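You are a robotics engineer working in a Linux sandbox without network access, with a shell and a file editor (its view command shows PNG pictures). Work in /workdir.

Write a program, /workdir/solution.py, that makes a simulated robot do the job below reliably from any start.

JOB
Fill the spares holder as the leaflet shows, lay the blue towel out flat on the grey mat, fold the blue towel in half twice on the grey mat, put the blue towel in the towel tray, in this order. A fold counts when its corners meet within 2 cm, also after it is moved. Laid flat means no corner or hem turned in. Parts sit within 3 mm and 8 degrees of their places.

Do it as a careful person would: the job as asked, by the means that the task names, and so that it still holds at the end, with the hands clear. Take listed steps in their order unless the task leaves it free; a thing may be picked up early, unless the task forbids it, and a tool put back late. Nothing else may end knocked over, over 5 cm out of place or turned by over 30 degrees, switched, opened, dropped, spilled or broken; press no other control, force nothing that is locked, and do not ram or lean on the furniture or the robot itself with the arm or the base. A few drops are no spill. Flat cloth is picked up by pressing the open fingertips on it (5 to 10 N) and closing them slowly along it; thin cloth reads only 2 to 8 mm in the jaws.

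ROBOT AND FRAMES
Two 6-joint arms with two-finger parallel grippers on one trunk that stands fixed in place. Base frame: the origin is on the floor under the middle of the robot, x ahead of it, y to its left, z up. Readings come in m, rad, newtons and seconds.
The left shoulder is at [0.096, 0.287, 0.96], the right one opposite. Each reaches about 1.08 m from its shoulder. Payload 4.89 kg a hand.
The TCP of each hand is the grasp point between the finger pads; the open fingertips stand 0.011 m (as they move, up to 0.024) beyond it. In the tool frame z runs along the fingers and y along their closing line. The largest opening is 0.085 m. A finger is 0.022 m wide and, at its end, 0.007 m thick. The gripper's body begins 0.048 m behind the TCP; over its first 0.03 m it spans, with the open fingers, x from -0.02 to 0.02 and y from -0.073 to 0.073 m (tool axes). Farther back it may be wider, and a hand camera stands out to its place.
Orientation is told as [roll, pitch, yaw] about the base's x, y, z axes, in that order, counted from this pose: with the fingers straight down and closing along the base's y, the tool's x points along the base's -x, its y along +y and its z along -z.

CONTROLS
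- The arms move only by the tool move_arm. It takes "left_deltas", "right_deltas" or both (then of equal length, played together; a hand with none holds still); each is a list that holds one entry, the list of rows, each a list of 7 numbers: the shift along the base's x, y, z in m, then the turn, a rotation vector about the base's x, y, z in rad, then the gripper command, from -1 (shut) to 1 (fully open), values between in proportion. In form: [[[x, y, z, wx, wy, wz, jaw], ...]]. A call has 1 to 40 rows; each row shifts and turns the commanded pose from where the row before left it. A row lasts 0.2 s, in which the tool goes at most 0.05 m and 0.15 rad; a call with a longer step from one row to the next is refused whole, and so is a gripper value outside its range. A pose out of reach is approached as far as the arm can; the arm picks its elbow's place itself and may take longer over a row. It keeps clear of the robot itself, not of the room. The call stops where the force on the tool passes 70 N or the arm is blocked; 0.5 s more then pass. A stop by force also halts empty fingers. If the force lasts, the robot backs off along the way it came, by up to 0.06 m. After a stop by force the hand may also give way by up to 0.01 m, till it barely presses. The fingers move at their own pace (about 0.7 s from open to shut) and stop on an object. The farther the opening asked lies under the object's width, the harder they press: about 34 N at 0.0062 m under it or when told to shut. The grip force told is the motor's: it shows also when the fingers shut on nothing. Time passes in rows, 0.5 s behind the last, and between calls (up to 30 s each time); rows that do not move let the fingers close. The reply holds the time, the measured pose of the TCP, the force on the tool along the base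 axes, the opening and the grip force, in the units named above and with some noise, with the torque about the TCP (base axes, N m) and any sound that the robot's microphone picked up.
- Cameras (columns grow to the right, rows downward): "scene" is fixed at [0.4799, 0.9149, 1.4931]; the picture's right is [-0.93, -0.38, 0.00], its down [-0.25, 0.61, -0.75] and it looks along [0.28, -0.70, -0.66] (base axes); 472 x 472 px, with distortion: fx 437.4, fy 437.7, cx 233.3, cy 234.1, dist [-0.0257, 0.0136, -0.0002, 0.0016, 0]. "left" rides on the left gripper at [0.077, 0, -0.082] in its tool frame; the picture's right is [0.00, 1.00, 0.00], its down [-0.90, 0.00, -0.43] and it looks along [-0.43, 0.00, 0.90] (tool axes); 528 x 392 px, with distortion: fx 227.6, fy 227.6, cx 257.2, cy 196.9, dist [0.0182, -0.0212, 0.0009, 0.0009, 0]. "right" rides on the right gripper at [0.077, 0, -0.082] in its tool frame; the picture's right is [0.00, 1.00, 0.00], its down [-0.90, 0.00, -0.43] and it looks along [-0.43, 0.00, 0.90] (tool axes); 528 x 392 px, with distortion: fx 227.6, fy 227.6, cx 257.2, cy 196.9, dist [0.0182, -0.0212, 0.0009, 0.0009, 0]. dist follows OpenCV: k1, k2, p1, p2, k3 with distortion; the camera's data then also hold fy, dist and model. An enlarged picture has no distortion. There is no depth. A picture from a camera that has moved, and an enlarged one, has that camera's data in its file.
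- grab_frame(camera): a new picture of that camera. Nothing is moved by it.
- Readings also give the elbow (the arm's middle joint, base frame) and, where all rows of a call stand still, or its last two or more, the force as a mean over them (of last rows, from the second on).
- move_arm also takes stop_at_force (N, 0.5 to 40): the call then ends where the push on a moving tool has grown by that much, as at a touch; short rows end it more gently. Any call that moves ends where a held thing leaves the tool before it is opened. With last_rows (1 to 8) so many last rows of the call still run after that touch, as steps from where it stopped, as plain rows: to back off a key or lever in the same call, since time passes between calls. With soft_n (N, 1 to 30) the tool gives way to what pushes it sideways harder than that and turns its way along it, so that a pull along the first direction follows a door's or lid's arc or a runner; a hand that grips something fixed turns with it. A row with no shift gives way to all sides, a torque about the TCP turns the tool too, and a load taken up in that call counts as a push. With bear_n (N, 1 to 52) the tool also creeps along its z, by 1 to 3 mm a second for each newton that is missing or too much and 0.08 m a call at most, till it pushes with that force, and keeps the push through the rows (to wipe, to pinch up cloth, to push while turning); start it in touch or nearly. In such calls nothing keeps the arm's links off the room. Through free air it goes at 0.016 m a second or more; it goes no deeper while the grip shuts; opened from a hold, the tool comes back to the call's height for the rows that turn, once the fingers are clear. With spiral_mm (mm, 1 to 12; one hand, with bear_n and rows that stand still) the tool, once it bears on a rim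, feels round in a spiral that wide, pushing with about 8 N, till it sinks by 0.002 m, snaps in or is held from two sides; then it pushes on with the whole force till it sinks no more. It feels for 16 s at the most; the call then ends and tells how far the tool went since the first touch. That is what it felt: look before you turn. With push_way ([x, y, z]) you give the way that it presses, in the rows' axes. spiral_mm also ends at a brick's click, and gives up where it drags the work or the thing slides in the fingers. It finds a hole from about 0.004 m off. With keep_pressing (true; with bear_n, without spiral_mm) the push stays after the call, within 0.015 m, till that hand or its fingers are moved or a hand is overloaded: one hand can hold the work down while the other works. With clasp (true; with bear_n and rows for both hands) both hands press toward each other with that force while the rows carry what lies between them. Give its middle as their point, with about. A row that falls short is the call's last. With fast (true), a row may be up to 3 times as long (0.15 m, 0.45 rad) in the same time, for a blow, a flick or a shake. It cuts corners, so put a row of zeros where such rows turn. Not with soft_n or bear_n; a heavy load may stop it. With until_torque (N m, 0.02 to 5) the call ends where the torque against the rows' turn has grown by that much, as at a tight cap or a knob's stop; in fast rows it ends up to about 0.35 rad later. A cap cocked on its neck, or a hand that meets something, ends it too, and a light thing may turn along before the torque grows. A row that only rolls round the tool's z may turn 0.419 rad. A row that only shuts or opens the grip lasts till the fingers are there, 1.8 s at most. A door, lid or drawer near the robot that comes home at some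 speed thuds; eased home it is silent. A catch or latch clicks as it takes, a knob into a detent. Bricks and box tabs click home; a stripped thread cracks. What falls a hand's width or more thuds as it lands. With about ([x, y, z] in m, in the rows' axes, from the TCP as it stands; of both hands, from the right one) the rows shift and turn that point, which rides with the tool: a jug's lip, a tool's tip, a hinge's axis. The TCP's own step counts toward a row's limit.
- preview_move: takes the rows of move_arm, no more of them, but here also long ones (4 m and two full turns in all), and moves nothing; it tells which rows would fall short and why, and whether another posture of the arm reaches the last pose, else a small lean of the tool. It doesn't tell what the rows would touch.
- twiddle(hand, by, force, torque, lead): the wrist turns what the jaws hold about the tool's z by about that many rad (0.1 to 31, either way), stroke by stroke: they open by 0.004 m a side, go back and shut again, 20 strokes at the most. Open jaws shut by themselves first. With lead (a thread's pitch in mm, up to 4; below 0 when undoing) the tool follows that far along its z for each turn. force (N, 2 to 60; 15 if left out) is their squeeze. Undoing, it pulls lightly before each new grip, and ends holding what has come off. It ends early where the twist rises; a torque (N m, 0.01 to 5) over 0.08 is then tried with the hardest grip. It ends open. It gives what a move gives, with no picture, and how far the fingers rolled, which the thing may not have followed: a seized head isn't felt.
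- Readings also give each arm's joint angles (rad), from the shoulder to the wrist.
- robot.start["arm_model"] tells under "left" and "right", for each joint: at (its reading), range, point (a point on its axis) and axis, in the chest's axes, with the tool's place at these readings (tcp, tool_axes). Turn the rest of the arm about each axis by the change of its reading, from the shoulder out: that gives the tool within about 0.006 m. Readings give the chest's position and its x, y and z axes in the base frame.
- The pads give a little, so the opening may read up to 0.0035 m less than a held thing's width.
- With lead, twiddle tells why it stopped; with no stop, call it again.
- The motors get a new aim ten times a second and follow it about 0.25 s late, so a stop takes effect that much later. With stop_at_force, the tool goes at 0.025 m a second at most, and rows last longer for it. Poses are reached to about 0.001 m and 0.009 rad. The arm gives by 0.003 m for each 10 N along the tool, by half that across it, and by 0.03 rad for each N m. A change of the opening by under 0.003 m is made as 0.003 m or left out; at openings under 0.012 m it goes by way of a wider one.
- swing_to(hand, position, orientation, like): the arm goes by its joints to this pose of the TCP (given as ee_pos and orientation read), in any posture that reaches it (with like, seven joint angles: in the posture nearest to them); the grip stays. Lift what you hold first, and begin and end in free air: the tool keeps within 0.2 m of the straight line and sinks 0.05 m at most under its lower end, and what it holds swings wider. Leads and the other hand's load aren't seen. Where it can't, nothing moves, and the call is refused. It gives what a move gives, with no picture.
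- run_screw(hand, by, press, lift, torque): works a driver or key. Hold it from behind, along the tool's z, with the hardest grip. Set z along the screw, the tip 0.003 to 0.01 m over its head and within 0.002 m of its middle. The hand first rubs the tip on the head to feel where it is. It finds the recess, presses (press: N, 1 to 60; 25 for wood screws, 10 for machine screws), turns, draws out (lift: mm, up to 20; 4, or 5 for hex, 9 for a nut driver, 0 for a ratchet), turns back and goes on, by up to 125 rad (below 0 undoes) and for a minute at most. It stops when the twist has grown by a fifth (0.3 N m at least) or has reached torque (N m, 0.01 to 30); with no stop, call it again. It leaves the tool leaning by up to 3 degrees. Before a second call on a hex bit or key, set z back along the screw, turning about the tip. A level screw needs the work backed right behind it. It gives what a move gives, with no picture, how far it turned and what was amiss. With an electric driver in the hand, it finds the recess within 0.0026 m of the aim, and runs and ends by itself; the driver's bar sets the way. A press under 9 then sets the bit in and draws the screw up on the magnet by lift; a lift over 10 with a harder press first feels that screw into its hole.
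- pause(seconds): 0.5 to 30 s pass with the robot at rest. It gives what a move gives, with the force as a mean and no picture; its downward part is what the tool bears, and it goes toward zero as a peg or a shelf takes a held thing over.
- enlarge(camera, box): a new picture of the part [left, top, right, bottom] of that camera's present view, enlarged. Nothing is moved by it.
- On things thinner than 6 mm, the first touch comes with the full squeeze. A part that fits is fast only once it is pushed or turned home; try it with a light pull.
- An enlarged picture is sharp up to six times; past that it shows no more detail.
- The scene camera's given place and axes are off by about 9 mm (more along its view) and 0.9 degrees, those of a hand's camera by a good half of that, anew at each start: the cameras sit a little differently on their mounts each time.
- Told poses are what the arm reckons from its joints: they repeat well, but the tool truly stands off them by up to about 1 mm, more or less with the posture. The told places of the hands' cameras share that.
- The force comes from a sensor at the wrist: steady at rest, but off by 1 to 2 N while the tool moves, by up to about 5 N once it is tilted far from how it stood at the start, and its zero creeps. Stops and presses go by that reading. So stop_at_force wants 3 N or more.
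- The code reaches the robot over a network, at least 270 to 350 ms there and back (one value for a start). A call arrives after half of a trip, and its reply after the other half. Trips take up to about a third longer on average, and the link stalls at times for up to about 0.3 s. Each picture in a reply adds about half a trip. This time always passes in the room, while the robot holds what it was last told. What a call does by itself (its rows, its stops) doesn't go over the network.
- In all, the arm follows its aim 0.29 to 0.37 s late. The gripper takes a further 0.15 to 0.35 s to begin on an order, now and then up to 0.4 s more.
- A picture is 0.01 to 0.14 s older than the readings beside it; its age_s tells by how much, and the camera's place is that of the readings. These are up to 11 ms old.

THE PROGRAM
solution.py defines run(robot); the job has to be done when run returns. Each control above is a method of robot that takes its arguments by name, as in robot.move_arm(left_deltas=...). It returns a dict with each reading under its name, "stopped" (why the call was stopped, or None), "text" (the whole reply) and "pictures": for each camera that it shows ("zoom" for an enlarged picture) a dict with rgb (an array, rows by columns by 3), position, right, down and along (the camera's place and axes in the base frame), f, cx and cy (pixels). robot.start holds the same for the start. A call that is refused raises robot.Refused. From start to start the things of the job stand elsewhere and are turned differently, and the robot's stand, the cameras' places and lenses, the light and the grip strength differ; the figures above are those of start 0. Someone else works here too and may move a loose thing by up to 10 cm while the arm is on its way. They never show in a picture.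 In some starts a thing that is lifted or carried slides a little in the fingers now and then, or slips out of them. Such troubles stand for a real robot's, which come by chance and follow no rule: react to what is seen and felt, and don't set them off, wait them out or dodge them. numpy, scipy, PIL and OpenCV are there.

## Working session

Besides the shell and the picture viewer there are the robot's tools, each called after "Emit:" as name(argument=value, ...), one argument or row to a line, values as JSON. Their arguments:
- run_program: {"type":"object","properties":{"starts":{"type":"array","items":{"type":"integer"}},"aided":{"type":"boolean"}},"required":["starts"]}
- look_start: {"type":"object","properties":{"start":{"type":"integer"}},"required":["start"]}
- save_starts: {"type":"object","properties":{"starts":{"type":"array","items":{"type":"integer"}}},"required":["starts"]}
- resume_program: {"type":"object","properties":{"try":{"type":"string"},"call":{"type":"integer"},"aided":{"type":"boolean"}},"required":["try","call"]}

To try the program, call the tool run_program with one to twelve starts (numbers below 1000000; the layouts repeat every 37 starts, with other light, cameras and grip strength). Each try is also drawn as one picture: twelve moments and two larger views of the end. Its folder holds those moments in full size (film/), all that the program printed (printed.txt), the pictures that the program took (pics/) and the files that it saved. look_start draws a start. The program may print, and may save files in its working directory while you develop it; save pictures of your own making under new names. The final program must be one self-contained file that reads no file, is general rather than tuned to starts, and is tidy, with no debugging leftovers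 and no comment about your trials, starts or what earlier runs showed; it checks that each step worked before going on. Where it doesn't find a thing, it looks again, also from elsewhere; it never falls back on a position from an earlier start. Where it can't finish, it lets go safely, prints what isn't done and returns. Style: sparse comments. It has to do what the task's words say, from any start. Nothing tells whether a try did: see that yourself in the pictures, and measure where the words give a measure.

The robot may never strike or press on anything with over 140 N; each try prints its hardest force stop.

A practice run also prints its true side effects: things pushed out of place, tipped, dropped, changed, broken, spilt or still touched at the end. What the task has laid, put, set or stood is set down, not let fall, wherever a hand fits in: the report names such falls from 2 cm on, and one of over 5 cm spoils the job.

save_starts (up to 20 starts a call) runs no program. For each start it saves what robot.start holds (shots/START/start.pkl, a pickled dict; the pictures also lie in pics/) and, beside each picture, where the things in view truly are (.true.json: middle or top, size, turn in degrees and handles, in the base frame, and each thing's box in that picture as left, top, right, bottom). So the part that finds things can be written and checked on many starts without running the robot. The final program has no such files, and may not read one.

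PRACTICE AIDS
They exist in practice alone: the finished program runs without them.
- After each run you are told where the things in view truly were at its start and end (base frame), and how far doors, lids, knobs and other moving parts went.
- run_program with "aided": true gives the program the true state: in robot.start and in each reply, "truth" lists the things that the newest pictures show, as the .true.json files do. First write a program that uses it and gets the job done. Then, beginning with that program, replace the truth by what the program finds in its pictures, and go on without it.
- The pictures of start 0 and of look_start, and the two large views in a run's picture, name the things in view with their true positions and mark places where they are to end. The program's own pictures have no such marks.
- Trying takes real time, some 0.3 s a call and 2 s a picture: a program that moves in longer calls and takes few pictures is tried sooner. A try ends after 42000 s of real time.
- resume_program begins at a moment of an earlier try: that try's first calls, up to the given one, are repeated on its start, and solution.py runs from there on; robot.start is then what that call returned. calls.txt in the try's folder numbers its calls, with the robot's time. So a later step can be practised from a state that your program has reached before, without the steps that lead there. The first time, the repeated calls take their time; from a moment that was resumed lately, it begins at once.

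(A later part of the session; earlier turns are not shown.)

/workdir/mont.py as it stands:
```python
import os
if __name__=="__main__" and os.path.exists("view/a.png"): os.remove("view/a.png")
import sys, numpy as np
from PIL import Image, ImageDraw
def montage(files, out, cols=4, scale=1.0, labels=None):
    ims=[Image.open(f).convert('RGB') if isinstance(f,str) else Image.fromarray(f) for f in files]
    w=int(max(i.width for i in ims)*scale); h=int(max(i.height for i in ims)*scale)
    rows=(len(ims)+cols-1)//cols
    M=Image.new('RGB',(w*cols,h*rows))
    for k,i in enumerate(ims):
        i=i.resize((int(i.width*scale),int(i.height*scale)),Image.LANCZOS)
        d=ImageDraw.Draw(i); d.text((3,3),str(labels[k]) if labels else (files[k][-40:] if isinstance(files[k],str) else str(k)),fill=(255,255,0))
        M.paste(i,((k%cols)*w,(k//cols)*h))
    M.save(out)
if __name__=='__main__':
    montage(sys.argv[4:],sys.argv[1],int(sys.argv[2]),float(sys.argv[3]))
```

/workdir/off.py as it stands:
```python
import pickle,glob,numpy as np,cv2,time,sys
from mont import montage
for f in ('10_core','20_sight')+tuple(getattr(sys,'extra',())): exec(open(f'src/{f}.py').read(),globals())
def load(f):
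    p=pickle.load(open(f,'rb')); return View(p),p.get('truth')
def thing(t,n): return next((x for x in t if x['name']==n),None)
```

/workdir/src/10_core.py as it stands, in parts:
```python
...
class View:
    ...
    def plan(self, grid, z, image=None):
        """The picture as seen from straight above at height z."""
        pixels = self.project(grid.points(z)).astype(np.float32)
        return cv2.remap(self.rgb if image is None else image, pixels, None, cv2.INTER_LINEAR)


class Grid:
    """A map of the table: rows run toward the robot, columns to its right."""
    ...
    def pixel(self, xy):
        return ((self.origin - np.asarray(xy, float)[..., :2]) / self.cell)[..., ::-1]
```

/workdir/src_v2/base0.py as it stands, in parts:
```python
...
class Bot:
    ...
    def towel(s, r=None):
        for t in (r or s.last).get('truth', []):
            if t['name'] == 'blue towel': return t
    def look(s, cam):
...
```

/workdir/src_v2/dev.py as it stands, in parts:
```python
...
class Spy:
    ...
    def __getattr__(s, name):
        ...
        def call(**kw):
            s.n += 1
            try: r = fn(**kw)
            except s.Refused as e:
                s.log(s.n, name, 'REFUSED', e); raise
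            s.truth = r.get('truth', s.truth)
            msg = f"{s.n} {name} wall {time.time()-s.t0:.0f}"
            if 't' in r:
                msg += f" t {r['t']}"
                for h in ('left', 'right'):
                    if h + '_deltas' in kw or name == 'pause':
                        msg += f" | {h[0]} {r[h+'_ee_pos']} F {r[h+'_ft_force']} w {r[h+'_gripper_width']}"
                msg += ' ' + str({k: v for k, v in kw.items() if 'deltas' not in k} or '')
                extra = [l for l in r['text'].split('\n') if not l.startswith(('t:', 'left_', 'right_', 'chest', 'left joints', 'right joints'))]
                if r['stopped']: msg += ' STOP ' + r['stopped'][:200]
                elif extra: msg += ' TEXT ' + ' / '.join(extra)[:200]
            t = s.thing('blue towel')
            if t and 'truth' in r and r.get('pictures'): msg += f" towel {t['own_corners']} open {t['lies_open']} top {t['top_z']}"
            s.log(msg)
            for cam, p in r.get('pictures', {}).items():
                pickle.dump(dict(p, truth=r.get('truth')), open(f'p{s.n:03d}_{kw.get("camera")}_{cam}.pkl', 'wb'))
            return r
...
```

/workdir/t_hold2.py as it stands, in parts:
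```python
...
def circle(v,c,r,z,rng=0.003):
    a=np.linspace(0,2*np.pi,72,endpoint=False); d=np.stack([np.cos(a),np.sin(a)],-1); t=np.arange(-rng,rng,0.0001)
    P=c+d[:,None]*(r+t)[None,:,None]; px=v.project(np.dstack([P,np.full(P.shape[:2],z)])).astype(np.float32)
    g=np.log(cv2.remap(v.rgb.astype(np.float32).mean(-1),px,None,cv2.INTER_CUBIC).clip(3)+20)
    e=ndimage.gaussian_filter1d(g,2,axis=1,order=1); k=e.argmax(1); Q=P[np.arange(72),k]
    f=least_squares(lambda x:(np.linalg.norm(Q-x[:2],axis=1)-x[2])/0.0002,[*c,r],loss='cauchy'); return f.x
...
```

View /workdir/view/a.png

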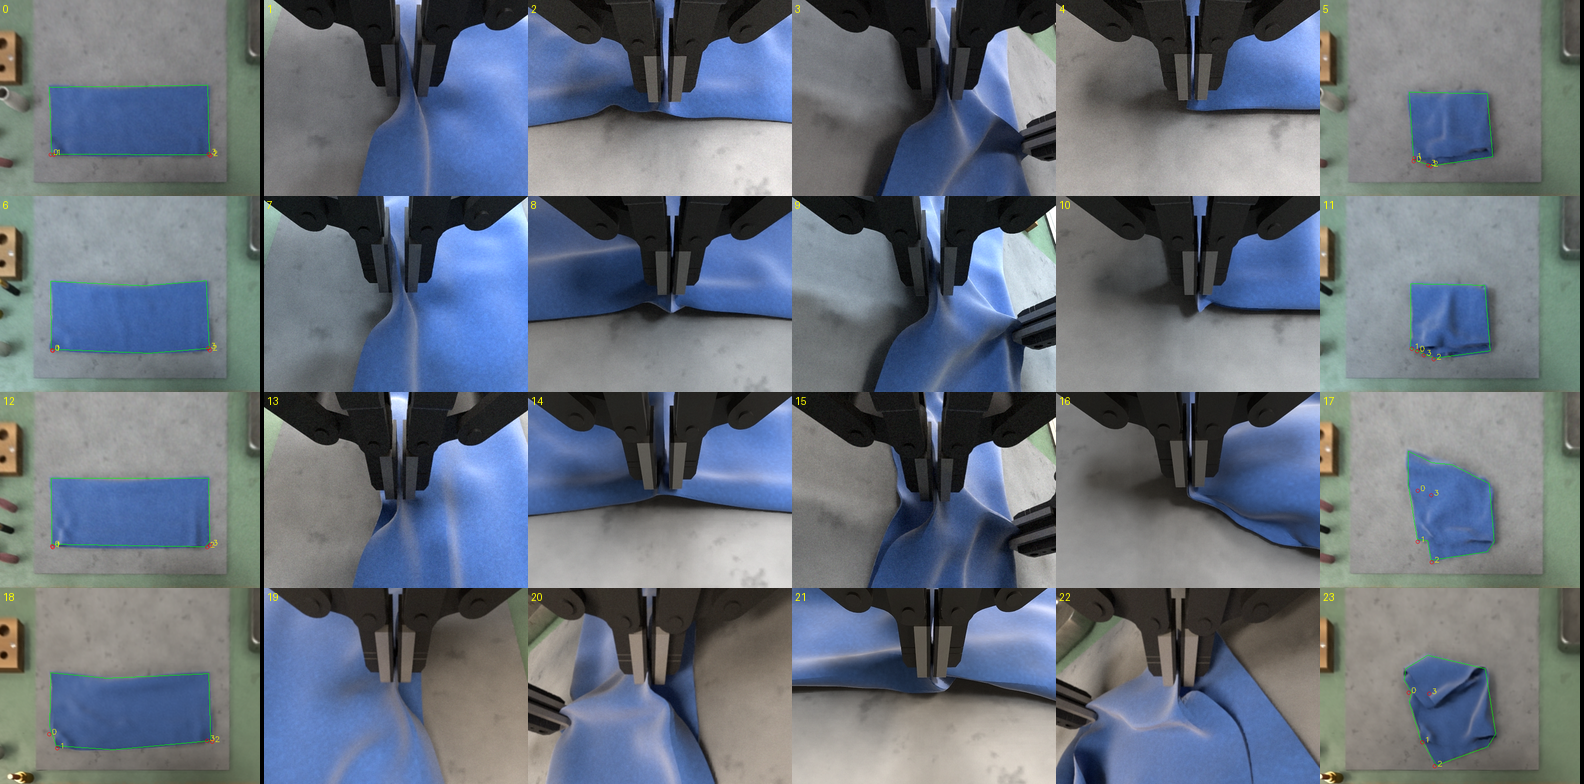

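```bash
cd /workdir
python3 - <<'E'
import glob,re,sys
from off import *
ims=[];lab=[]
for s in (1,2,3,5,7,16,17,18,20,4):
    log=open(f'runs/023_start{s}/log.txt').read()
    fs=[f for f in sorted(glob.glob(f'runs/023_start{s}/p*_left_left.pkl')) if int(f.split('/p')[1][:3])>40]
    for f in fs:
        v,t=load(f); tw=thing(t,'blue towel')
        if tw['lies_open']>0.45: break
    g=Grid(np.array(tw['centre'][:2])+[0.02,0],np.array([0.15,0.22]),0.001); im=v.plan(g,0.746).astype(np.float32)
    im=np.clip((im-40)*2.2,0,255).astype(np.uint8)
    for k,m in enumerate(tw['own_corners']):
        c=tuple(np.int32(g.pixel(m))); cv2.circle(im,c,3,(255,0,0),1); cv2.putText(im,'%d'%((m[2]-.744)*1000),(c[0]+5,c[1]),0,0.45,(255,255,0))
    ims.append(im); lab.append(f[9:22])
montage(ims,'view/a.png',4,0.9,lab)
E
```

```text
(no output)
```

View /workdir/view/a.png

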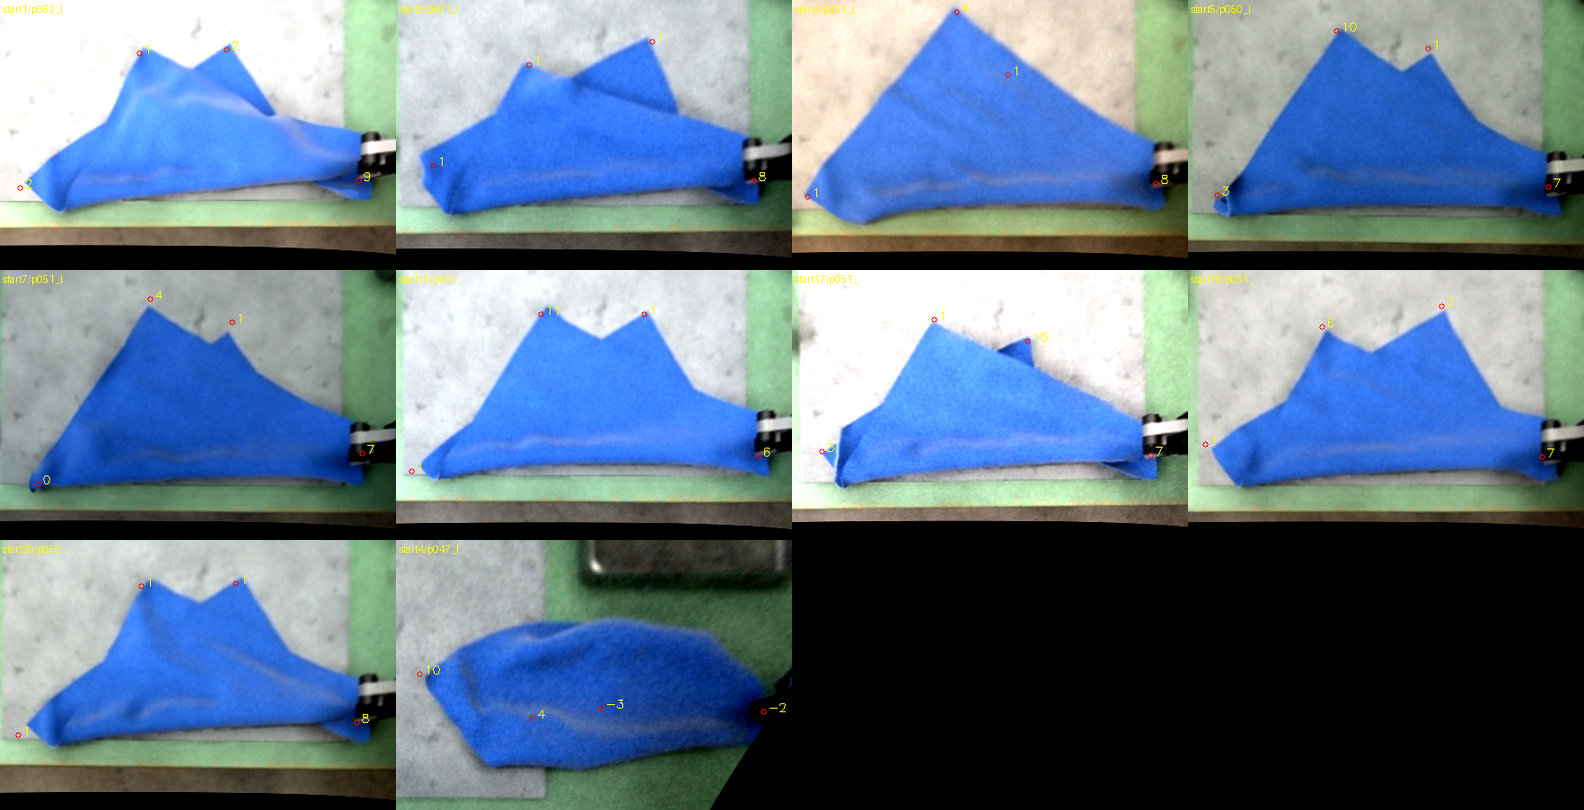

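```bash
cd /workdir && ls && wc -l src/*.py
```

```text
build.sh
crop.py
ed.py
exp
fstrip.py
lg.sh
mock.py
mont.py
off.py
pics
plans.py
runs
sheet.py
shots
show.sh
solution.py
src
src_v2
start0
strip.py
t_cal.py
t_col.py
t_det.py
t_det2.py
t_dry.py
t_flat.py
t_hold.py
t_hold2.py
t_par.py
t_par2.py
t_par3.py
t_tray.py
view
  295 src/10_core.py
  162 src/20_sight.py
  438 src/30_parts.py
  428 src/40_cloth.py
   97 src/50_fold.py
   45 src/base0.py
   98 src/dev.py
 1563 total
```

```bash
cd /workdir && cat src/10_core.py src/20_sight.py
```

```text
import itertools
from collections import namedtuple

import cv2
import numpy as np
from scipy import ndimage
from scipy.optimize import least_squares
from scipy.spatial.transform import Rotation

HANDS = ("left", "right")
SIDE = {"left": 1.0, "right": -1.0}
OTHER = {"left": "right", "right": "left"}
TOOL_DOWN = np.diag([-1.0, 1.0, -1.0])
UP = np.array([0.0, 0.0, 1.0])
FULL_OPEN = 0.085
CAMERA_PLACE = np.array([0.077, 0, -0.082])
CAMERA_AXES = np.array([[0, 1, 0], [-0.903, 0, -0.43], [-0.43, 0, 0.903]])


class Trouble(Exception):
    """A step did not work out."""


def unit(v):
    v = np.asarray(v, float)
    return v / max(np.linalg.norm(v), 1e-9)


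def heading(angle):
    return np.array([np.cos(angle), np.sin(angle)])


def bearing(v):
    return float(np.arctan2(v[1], v[0]))


def across(v):
    return np.array([-v[1], v[0]])


def wrap(angle, period=2 * np.pi):
    return (angle + period / 2) % period - period / 2


def distance(a, b):
    return float(np.linalg.norm(np.subtract(a, b)))


def pose(xy, z, yaw=0.0, lean=(0.0, 0.0)):
    """x, y, z, yaw, and the horizontal way in which the fingers lean (rad)."""
    return np.array([xy[0], xy[1], z, yaw, lean[0], lean[1]], float)


def turn_of(p):
    return Rotation.from_rotvec([p[5], -p[4], 0]) * Rotation.from_rotvec([0, 0, p[3]])


def axes_of(p):
    return turn_of(p).as_matrix() @ TOOL_DOWN


def tip_length(width):
    """How far the fingertips stand beyond the TCP at this opening."""
    return float(np.interp(width, [0, 0.02, 0.043, 0.065, 0.085], [0.024, 0.0236, 0.0215, 0.0175, 0.011]))


def raised(p, dz):
    return p + np.array([0, 0, dz, 0, 0, 0])


def shifted(p, xy, dz=0.0):
    return p + np.array([xy[0], xy[1], dz, 0, 0, 0])


def fingertips(p, width=0.0):
    return p[:3] + axes_of(p)[:, 2] * tip_length(width)


def tip_pose(xy, z, yaw, lean, width):
    """The pose with the fingertips at xy and their lowest edge at z."""
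    p = pose(xy, z, yaw, lean)
    axes = axes_of(p)
    p[:3] -= axes[:, 2] * tip_length(width)
    p[2] += abs(axes[2, 0]) * 0.011 + abs(axes[2, 1]) * (width / 2 + 0.007)
    return p


class Arms:
    """Both arms: straight moves through poses, reach, and pictures."""

    def __init__(self, robot):
        self.robot = robot
        self.reading = robot.start
        self.aim = {h: np.zeros(6) for h in HANDS}
        self.opening = {h: min(robot.start[h + "_gripper_width"], FULL_OPEN) for h in HANDS}
        chest = np.array(robot.start["chest position"])
        self.root = {h: chest + robot.start["arm_model"][h]["point"][0] for h in HANDS}
        self.mount = {h: np.zeros(6) for h in HANDS}
        self.sync()

    def measured(self, hand):
        turn = Rotation.from_euler("xyz", self.reading[hand + "_orientation"])
        fingers = turn.apply([0, 0, -1])
        lean = unit(fingers[:2]) * np.arccos(np.clip(-fingers[2], -1, 1))
        yaw = (Rotation.from_rotvec([lean[1], -lean[0], 0]).inv() * turn).as_rotvec()[2]
        yaw = self.aim[hand][3] + wrap(yaw - self.aim[hand][3])
        return np.array([*self.reading[hand + "_ee_pos"], yaw, *lean])

    def sync(self, hands=HANDS):
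        for h in hands:
            self.aim[h] = self.measured(h)

    def width(self, hand):
        return self.reading[hand + "_gripper_width"]

    def force(self, hand):
        return np.array(self.reading[hand + "_ft_force"], float)

    def wrist(self, hand, p):
        """The wrist's first joint as seen from the arm's root, and the way in which the arm points."""
        fingers = axes_of(p)[:, 2]
        wrist = p[:3] - 0.242 * fingers - self.root[hand]
        offset = np.arcsin(min(1.0, 0.134 / np.hypot(*wrist[:2])))
        out = np.append(heading(bearing(wrist) + SIDE[hand] * offset), 0)
        return wrist - 0.1 * unit(np.cross(fingers, np.cross(UP, out))), out

    def spare_reach(self, hand, p):
        """Metres by which the arm could still stretch in pose p."""
        wrist, out = self.wrist(hand, p)
        return 0.817 - float(np.hypot(wrist @ out, wrist[2]))

    def balls(self, hand, p, width):
        """Rows of x, y, z and radius that cover the hand and the forearm."""
        wrist, out = self.wrist(hand, p)
        aside = SIDE[hand] * np.cross(UP, out)
        stretch = np.hypot(wrist @ out, wrist[2])
        rise = np.arctan2(wrist[2], wrist @ out) + np.arccos(min((stretch ** 2 + 0.027) / (0.85 * stretch), 1))
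        elbow = 0.425 * (np.cos(rise) * out + np.sin(rise) * UP)
        arm = [*np.linspace(elbow, wrist + 0.127 * aside, 7), *(wrist + k * aside for k in (-0.02, 0.05, 0.15))]
        tool = [(0, 0, -back, 0.047) for back in (0.12, 0.16, 0.2, 0.24, 0.27)] + [(*CAMERA_PLACE, 0.035)]
        tool += [(0, side * (width / 2 + y), z, r) for side in (1, -1) for y, z, r in ((0.003, 0.01, 0.014), (0.012, -0.025, 0.02))]
        tool += [(0, side * (0.035 + width / 6), -0.065, 0.027) for side in (1, -1)]
        tool = np.array(tool)
        return np.r_[np.c_[arm + self.root[hand], [0.053] * len(arm)], np.c_[p[:3] + tool[:, :3] @ axes_of(p).T, tool[:, 3]]]

    def clearance(self, poses, widths):
        a, b = (self.balls(h, poses[h], widths[h]) for h in HANDS)
        return float((np.linalg.norm(a[:, None, :3] - b[:, :3], axis=-1) - a[:, 3:] - b[:, 3]).min())

    def outward(self, hand, xy):
        return unit(np.asarray(xy)[:2] - self.root[hand][:2])

    def roll_limit(self, hand, xy, yaw):
        """The yaw next to the wanted one that the wrist can take at xy."""
        ahead = bearing(self.wrist(hand, pose(xy, 1.0))[1])
        return float(np.clip(yaw, ahead - 2.95, ahead + 2.95))

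    def tips(self, hand, xy, z, yaw=None, lean=(0.0, 0.0), width=0.0, way=None):
        """The pose with the fingertips at xy and their lowest edge at z, leaning on as the reach needs."""
        yaw = self.aim[hand][3] if yaw is None else yaw
        way = self.outward(hand, xy) if way is None else way
        for extra in np.arange(0, 1.2, 0.02):
            p = tip_pose(xy, z, yaw, lean + way * extra, width)
            if self.spare_reach(hand, raised(p, 0.015)) > 0.016:
                return p
        raise Trouble(f"the {hand} hand can't reach {np.round(xy, 2)}")

    def above(self, hand, p, dz):
        tips = fingertips(p)
        return self.tips(hand, tips[:2], tips[2] + dz, p[3], p[4:])

    def rows(self, legs):
        """The rows for these legs; refuses those that would bring the arms against each other."""
        rows = {h: [] for h in HANDS if any(h in leg or h + "_width" in leg for leg in legs)}
        aim, opening = dict(self.aim), dict(self.opening)
        least = min(self.clearance(aim, opening) - 0.002, 0.0)
        for leg in legs:
            goal = {h: leg.get(h, aim[h]) for h in HANDS}
            width = {h: leg.get(h + "_width", opening[h]) for h in HANDS}
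            count = leg.get("rows", 1)
            for h in rows:
                change = goal[h] - aim[h]
                turn = abs(change[3]) + np.hypot(*change[4:])
                count = max(count, np.linalg.norm(change[:3]) / leg.get("step", 0.048), turn / 0.145)
            for left in range(int(np.ceil(count - 1e-6)), 0, -1):
                for h in rows:
                    step = (goal[h] - aim[h]) / left
                    turn = (turn_of(aim[h] + step) * turn_of(aim[h]).inv()).as_rotvec()
                    aim[h] = aim[h] + step
                    opening[h] = opening[h] + (width[h] - opening[h]) / left if leg.get("gently") else width[h]
                    rows[h].append([float(v) for v in (*step[:3], *turn, np.clip(2 * opening[h] / FULL_OPEN - 1, -1, 1))])
                if self.clearance(aim, opening) < least:
                    raise Trouble("the hands would get in each other's way")
        self.aim, self.opening = aim, opening
        return rows

    def move(self, *legs, **options):
        """Each leg is a dict of goal poses and widths. Returns why it stopped, or None."""
        rows = self.rows(legs)
        count = len(next(iter(rows.values())))
        for first in range(0, count, 40):
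            deltas = {h + "_deltas": [r[first:first + 40]] for h, r in rows.items()}
            try:
                self.reading = self.robot.move_arm(**deltas, **options)
                stopped = self.reading["stopped"]
            except self.robot.Refused as refusal:
                stopped = f"refused: {refusal}"
            if not stopped and "approached as far as" in self.reading["text"]:
                stopped = "out of reach"
            if stopped:
                self.sync(rows)
                return stopped
        for h in rows:
            free = np.linalg.norm(self.force(h)) < 3.5
            if "bear_n" in options or (free and distance(self.measured(h)[:3], self.aim[h][:3]) > 0.002):
                self.sync([h])
        return None

    def look_at(self, hand, point, half):
        """An enlarged picture that reaches half pixels to each side of the point."""
        p = self.measured(hand)
        local = CAMERA_AXES @ (axes_of(p).T @ (point - p[:3]) - CAMERA_PLACE)
        u, v = local[:2] / local[2] * 228 + [262, 196]
        left, top = np.clip(u - half, 0, 527 - 2 * half), np.clip(v - 0.75 * half, 0, 391 - 1.5 * half)
        return self.look(hand, [left, top, left + 2 * half, top + 1.5 * half])

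    def look(self, camera, box=None):
        if box is None:
            picture = self.robot.grab_frame(camera=camera)["pictures"][camera]
        else:
            picture = self.robot.enlarge(camera=camera, box=[int(v) for v in box])["pictures"]["zoom"]
        return View(picture, self.mount.get(camera))


class View:
    """A picture with its camera; mount is the camera's error in its own axes (shift, turn)."""

    def __init__(self, picture, mount=None):
        self.rgb = np.asarray(picture["rgb"], np.uint8)
        self.told_place = np.array(picture["position"], float)
        told = np.array([picture[k] for k in ("right", "down", "along")], float).T
        self.told_axes = Rotation.from_matrix(told).as_matrix()
        f = picture["f"]
        self.matrix = np.array([[f, 0, picture["cx"]], [0, picture.get("fy", f), picture["cy"]], [0, 0, 1]])
        self.dist = np.array(picture.get("dist", np.zeros(5)), float)
        self.set_mount(np.zeros(6) if mount is None else mount)

    def set_mount(self, mount):
        self.place = self.told_place + self.told_axes @ mount[:3]
        self.axes = self.told_axes @ Rotation.from_rotvec(mount[3:]).as_matrix()

    def project(self, points):
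        local = (np.asarray(points, float) - self.place) @ self.axes
        depth = np.maximum(local[..., 2], 1e-3)
        x, y = local[..., 0] / depth, local[..., 1] / depth
        k1, k2, p1, p2, _ = self.dist
        r2 = np.minimum(x * x + y * y, 2.6)
        gain = 1 + k1 * r2 + k2 * r2 * r2
        u = x * gain + 2 * p1 * x * y + p2 * (r2 + 2 * x * x)
        v = y * gain + 2 * p2 * x * y + p1 * (r2 + 2 * y * y)
        return np.stack([u, v], -1) * self.matrix[[0, 1], [0, 1]] + self.matrix[:2, 2]

    def rays(self, pixels):
        pixels = np.asarray(pixels, float)
        flat = cv2.undistortPoints(pixels.reshape(-1, 1, 2), self.matrix, self.dist).reshape(-1, 2)
        return (np.c_[flat, np.ones(len(flat))] @ self.axes.T).reshape(*pixels.shape[:-1], 3)

    def on_level(self, pixels, z):
        rays = self.rays(pixels)
        return (self.place + rays * ((z - self.place[2]) / rays[..., 2:]))[..., :2]

    def plan(self, grid, z, image=None):
        """The picture as seen from straight above at height z."""
        pixels = self.project(grid.points(z)).astype(np.float32)
        return cv2.remap(self.rgb if image is None else image, pixels, None, cv2.INTER_LINEAR)


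class Grid:
    """A map of the table: rows run toward the robot, columns to its right."""

    def __init__(self, middle, half, cell):
        self.cell = cell
        self.origin = np.asarray(middle, float)[:2] + half
        self.shape = tuple(int(n) for n in np.round(2 * np.broadcast_to(half, 2) / cell) + 1)

    def points(self, z):
        rows, columns = np.indices(self.shape)
        xy = self.place(np.stack([columns, rows], -1))
        return np.dstack([xy, np.full(self.shape, z)])

    def place(self, pixels):
        return self.origin - np.asarray(pixels, float)[..., ::-1] * self.cell

    def pixel(self, xy):
        return ((self.origin - np.asarray(xy, float)[..., :2]) / self.cell)[..., ::-1]


USUAL_TABLE_HEIGHT = 0.74
MAT = 0.39
MAT_THICKNESS = 0.004
TRAY = np.array([0.226, 0.236])
TRAY_RIM = 0.03


def shares(rgb, blur=0.7):
    """Red, green and blue relative to their mean, and that mean."""
    f = cv2.GaussianBlur(rgb.astype(np.float32), (0, 0), blur)
    mean = f.mean(-1)
    return (f + 4) / (mean[..., None] + 4), mean


def greenness(rgb):
    share, _ = shares(rgb, 1.0)
    return share[..., 1] - np.maximum(share[..., 0], share[..., 2])


def clear_of_fingers(view, points):
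    """Which points lie in the picture and aren't hidden by the open gripper."""
    local = (points - view.place) @ view.axes
    u, v = np.moveaxis(local[..., :2] / np.maximum(local[..., 2:], 1e-3), -1, 0)
    pixels = view.project(points)
    inside = np.all((pixels > 1) & (pixels < np.array(view.rgb.shape[1::-1]) - 2), -1)
    return inside & (local[..., 2] > 0.02) & ((v < 0.13) | (abs(u) < 0.24) & (v < 0.55))


def find_rectangle(views, grid, z, size, near=None):
    """Middle of the grey rectangle of this size that has the green table round it, and how well it fits."""
    total, seen = np.zeros(grid.shape), np.zeros(grid.shape)
    for view in views:
        clear = clear_of_fingers(view, grid.points(z))
        total += clear * np.clip((greenness(view.plan(grid, z)) - 0.07) / 0.04, -1, 1)
        seen += clear
    green = total / np.maximum(seen, 1)

    def summed(margin):
        cells = np.round((size + 2 * margin) / grid.cell).astype(int) | 1
        return ndimage.uniform_filter(green, cells, mode="constant") * cells.prod(), cells.prod()

    (outer, n_outer), (edge, n_edge), (inner, n_inner) = summed(0.014), summed(0), summed(-0.014)
    score = ((outer - edge) / (n_outer - n_edge) - (edge - inner) / (n_edge - n_inner) - inner / n_inner) / 3
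    best = np.unravel_index(np.argmax(score), score.shape)
    return grid.place(best[::-1]), score[best]


def speckle_matches(views, grid, z, search):
    """Pixels at which two views show the same patch of the mat."""
    half, plans = 24, []
    for view in views:
        grey = view.plan(grid, z).astype(np.float32).mean(-1)
        points = grid.points(z)
        clear = clear_of_fingers(view, points) & (np.linalg.norm(points - view.place, axis=-1) < 0.5)
        band = cv2.GaussianBlur(grey, (0, 0), 1.2) - cv2.GaussianBlur(grey, (0, 0), 5)
        plans.append((np.clip(band, -8, 8), ndimage.minimum_filter(clear, 2 * half + 9)))
    matches, reach = [], half + search
    for row in range(reach, grid.shape[0] - reach, 36):
        for column in range(reach, grid.shape[1] - reach, 36):
            for i, j in itertools.combinations([k for k, plan in enumerate(plans) if plan[1][row, column]], 2):
                patch = plans[i][0][row - half:row + half + 1, column - half:column + half + 1]
                area = plans[j][0][row - reach:row + reach + 1, column - reach:column + reach + 1]
                score = cv2.matchTemplate(area, patch, cv2.TM_CCOEFF_NORMED)
                r, c = np.unravel_index(np.argmax(score), score.shape)
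                if score[r, c] > 0.55 and 0 < min(r, c) and max(r, c) < 2 * search:
                    shift = np.array([c + peak_offset(score[r, c - 1:c + 2]), r + peak_offset(score[r - 1:r + 2, c])]) - search
                    ends = grid.place([(column, row), (column, row) + shift])
                    matches.append((i, j, *(views[k].project([*xy, z]) for k, xy in zip((i, j), ends))))
    return matches


def peak_offset(three):
    a, b, c = three
    return 0.5 * (a - c) / min(a - 2 * b + c, -1e-9)


def fit_mounts(shots, mat, z):
    """How each hand camera sits on its mount, from views of the mat's speckles at height z."""
    views = [view for _, view in shots]
    grid = Grid(mat, MAT / 2 - 0.006, 0.001)
    spread = np.tile([0.005] * 3 + [0.01] * 3, 2)
    mounts = np.zeros(12)

    def mount(values):
        for hand, view in shots:
            view.set_mount(values[:6] if hand == "left" else values[6:])

    for search in (22, 4):
        matches = speckle_matches(views, grid, z, search)
        if len(matches) < 40:
            raise Trouble("too little of the mat was seen to set up the cameras")
        owners = np.array([m[:2] for m in matches])
        pixels = np.array([m[2:] for m in matches])

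        def misfit(values):
            mount(values)
            places = np.zeros(pixels.shape)
            for k in np.unique(owners):
                places[owners == k] = views[k].on_level(pixels[owners == k], z)
            return np.r_[(places[:, 0] - places[:, 1]).ravel() / 0.0005, values / spread]

        fit = least_squares(misfit, mounts, x_scale=spread, loss="soft_l1" if search > 4 else "cauchy")
        mounts = fit.x
        mount(mounts)
    return {"left": mounts[:6], "right": mounts[6:]}, 0.0005 * np.median(abs(fit.fun)), len(matches)


class Bench:
    """The table and the mat; finding them also sets up the hand cameras."""

    def __init__(self, arms):
        self.arms = arms
        self.set_height(USUAL_TABLE_HEIGHT)
        self.find_mat()
        self.feel_height()
        self.set_up_cameras()

    def set_height(self, table_z):
        self.table_z, self.mat_z = table_z, table_z + MAT_THICKNESS

    def floor(self, xy):
        return np.where(np.abs(xy[..., :2] - self.mat).max(-1) < MAT / 2, self.mat_z, self.table_z)

    def aside(self, hand):
        return pose([0.58, self.mat[1] + SIDE[hand] * 0.36], self.table_z + 0.3)

    def find_mat(self):
        arms = self.arms
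        for x, y, lean in ((0.66, 0.2, 0.15), (0.6, 0.3, 0.25), (0.74, 0.15, 0.1)):
            arms.move({**{h: pose((x, SIDE[h] * y), self.table_z + 0.34, 0, (lean, 0)) for h in HANDS}, **{h + "_width": FULL_OPEN for h in HANDS}})
            self.first_shots = [(h, arms.look(h)) for h in HANDS]
            self.mat, score = self.mat_in(self.first_shots)
            if score > 0.45:
                return
        raise Trouble("the grey mat was not found")

    def mat_in(self, shots):
        return find_rectangle([view for _, view in shots], Grid((0.85, 0), np.array([0.45, 0.55]), 0.002), self.mat_z, np.array([MAT, MAT]))

    def feel_height(self):
        arms = self.arms
        spots = {h: arms.tips(h, self.mat + [-0.1, SIDE[h] * 0.11], self.mat_z + 0.012, 0) for h in HANDS}
        arms.move({**{h: raised(p, 0.1) for h, p in spots.items()}, **{h + "_width": 0.0 for h in HANDS}}, {**spots, "step": 0.03})
        arms.move({**spots, "rows": 14}, bear_n=5)
        heights = [fingertips(arms.measured(h))[2] for h in HANDS if arms.force(h)[2] > 3]
        if heights:
            self.set_height(np.mean(heights) + 0.0002 - MAT_THICKNESS)
        arms.move({h: raised(p, 0.1) for h, p in spots.items()})

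    def set_up_cameras(self):
        arms, shots = self.arms, list(self.first_shots)
        for yaw, height, lean, x in ((1.4, 0.21, 0.0, -0.08), (0.0, 0.14, 0.4, -0.02), (-1.4, 0.21, 0.0, -0.08), (-2.8, 0.16, 0.0, -0.04)):
            leg = {h: pose(self.mat + [x, SIDE[h] * 0.19], self.table_z + height, SIDE[h] * yaw, (lean, 0)) for h in HANDS}
            arms.move({**leg, **{h + "_width": FULL_OPEN for h in HANDS}})
            shots += [(h, arms.look(h)) for h in HANDS]
        arms.mount = fit_mounts(shots, self.mat, self.mat_z)[0]
        self.mat = self.mat_in(self.first_shots)[0]
        grid = Grid(self.mat, MAT / 2 - 0.02, 0.004)
        self.grey = {h: np.median(view.plan(grid, self.mat_z)[clear_of_fingers(view, grid.points(self.mat_z))], 0) for h, view in self.first_shots}
        arms.move({h: self.aside(h) for h in HANDS})
```

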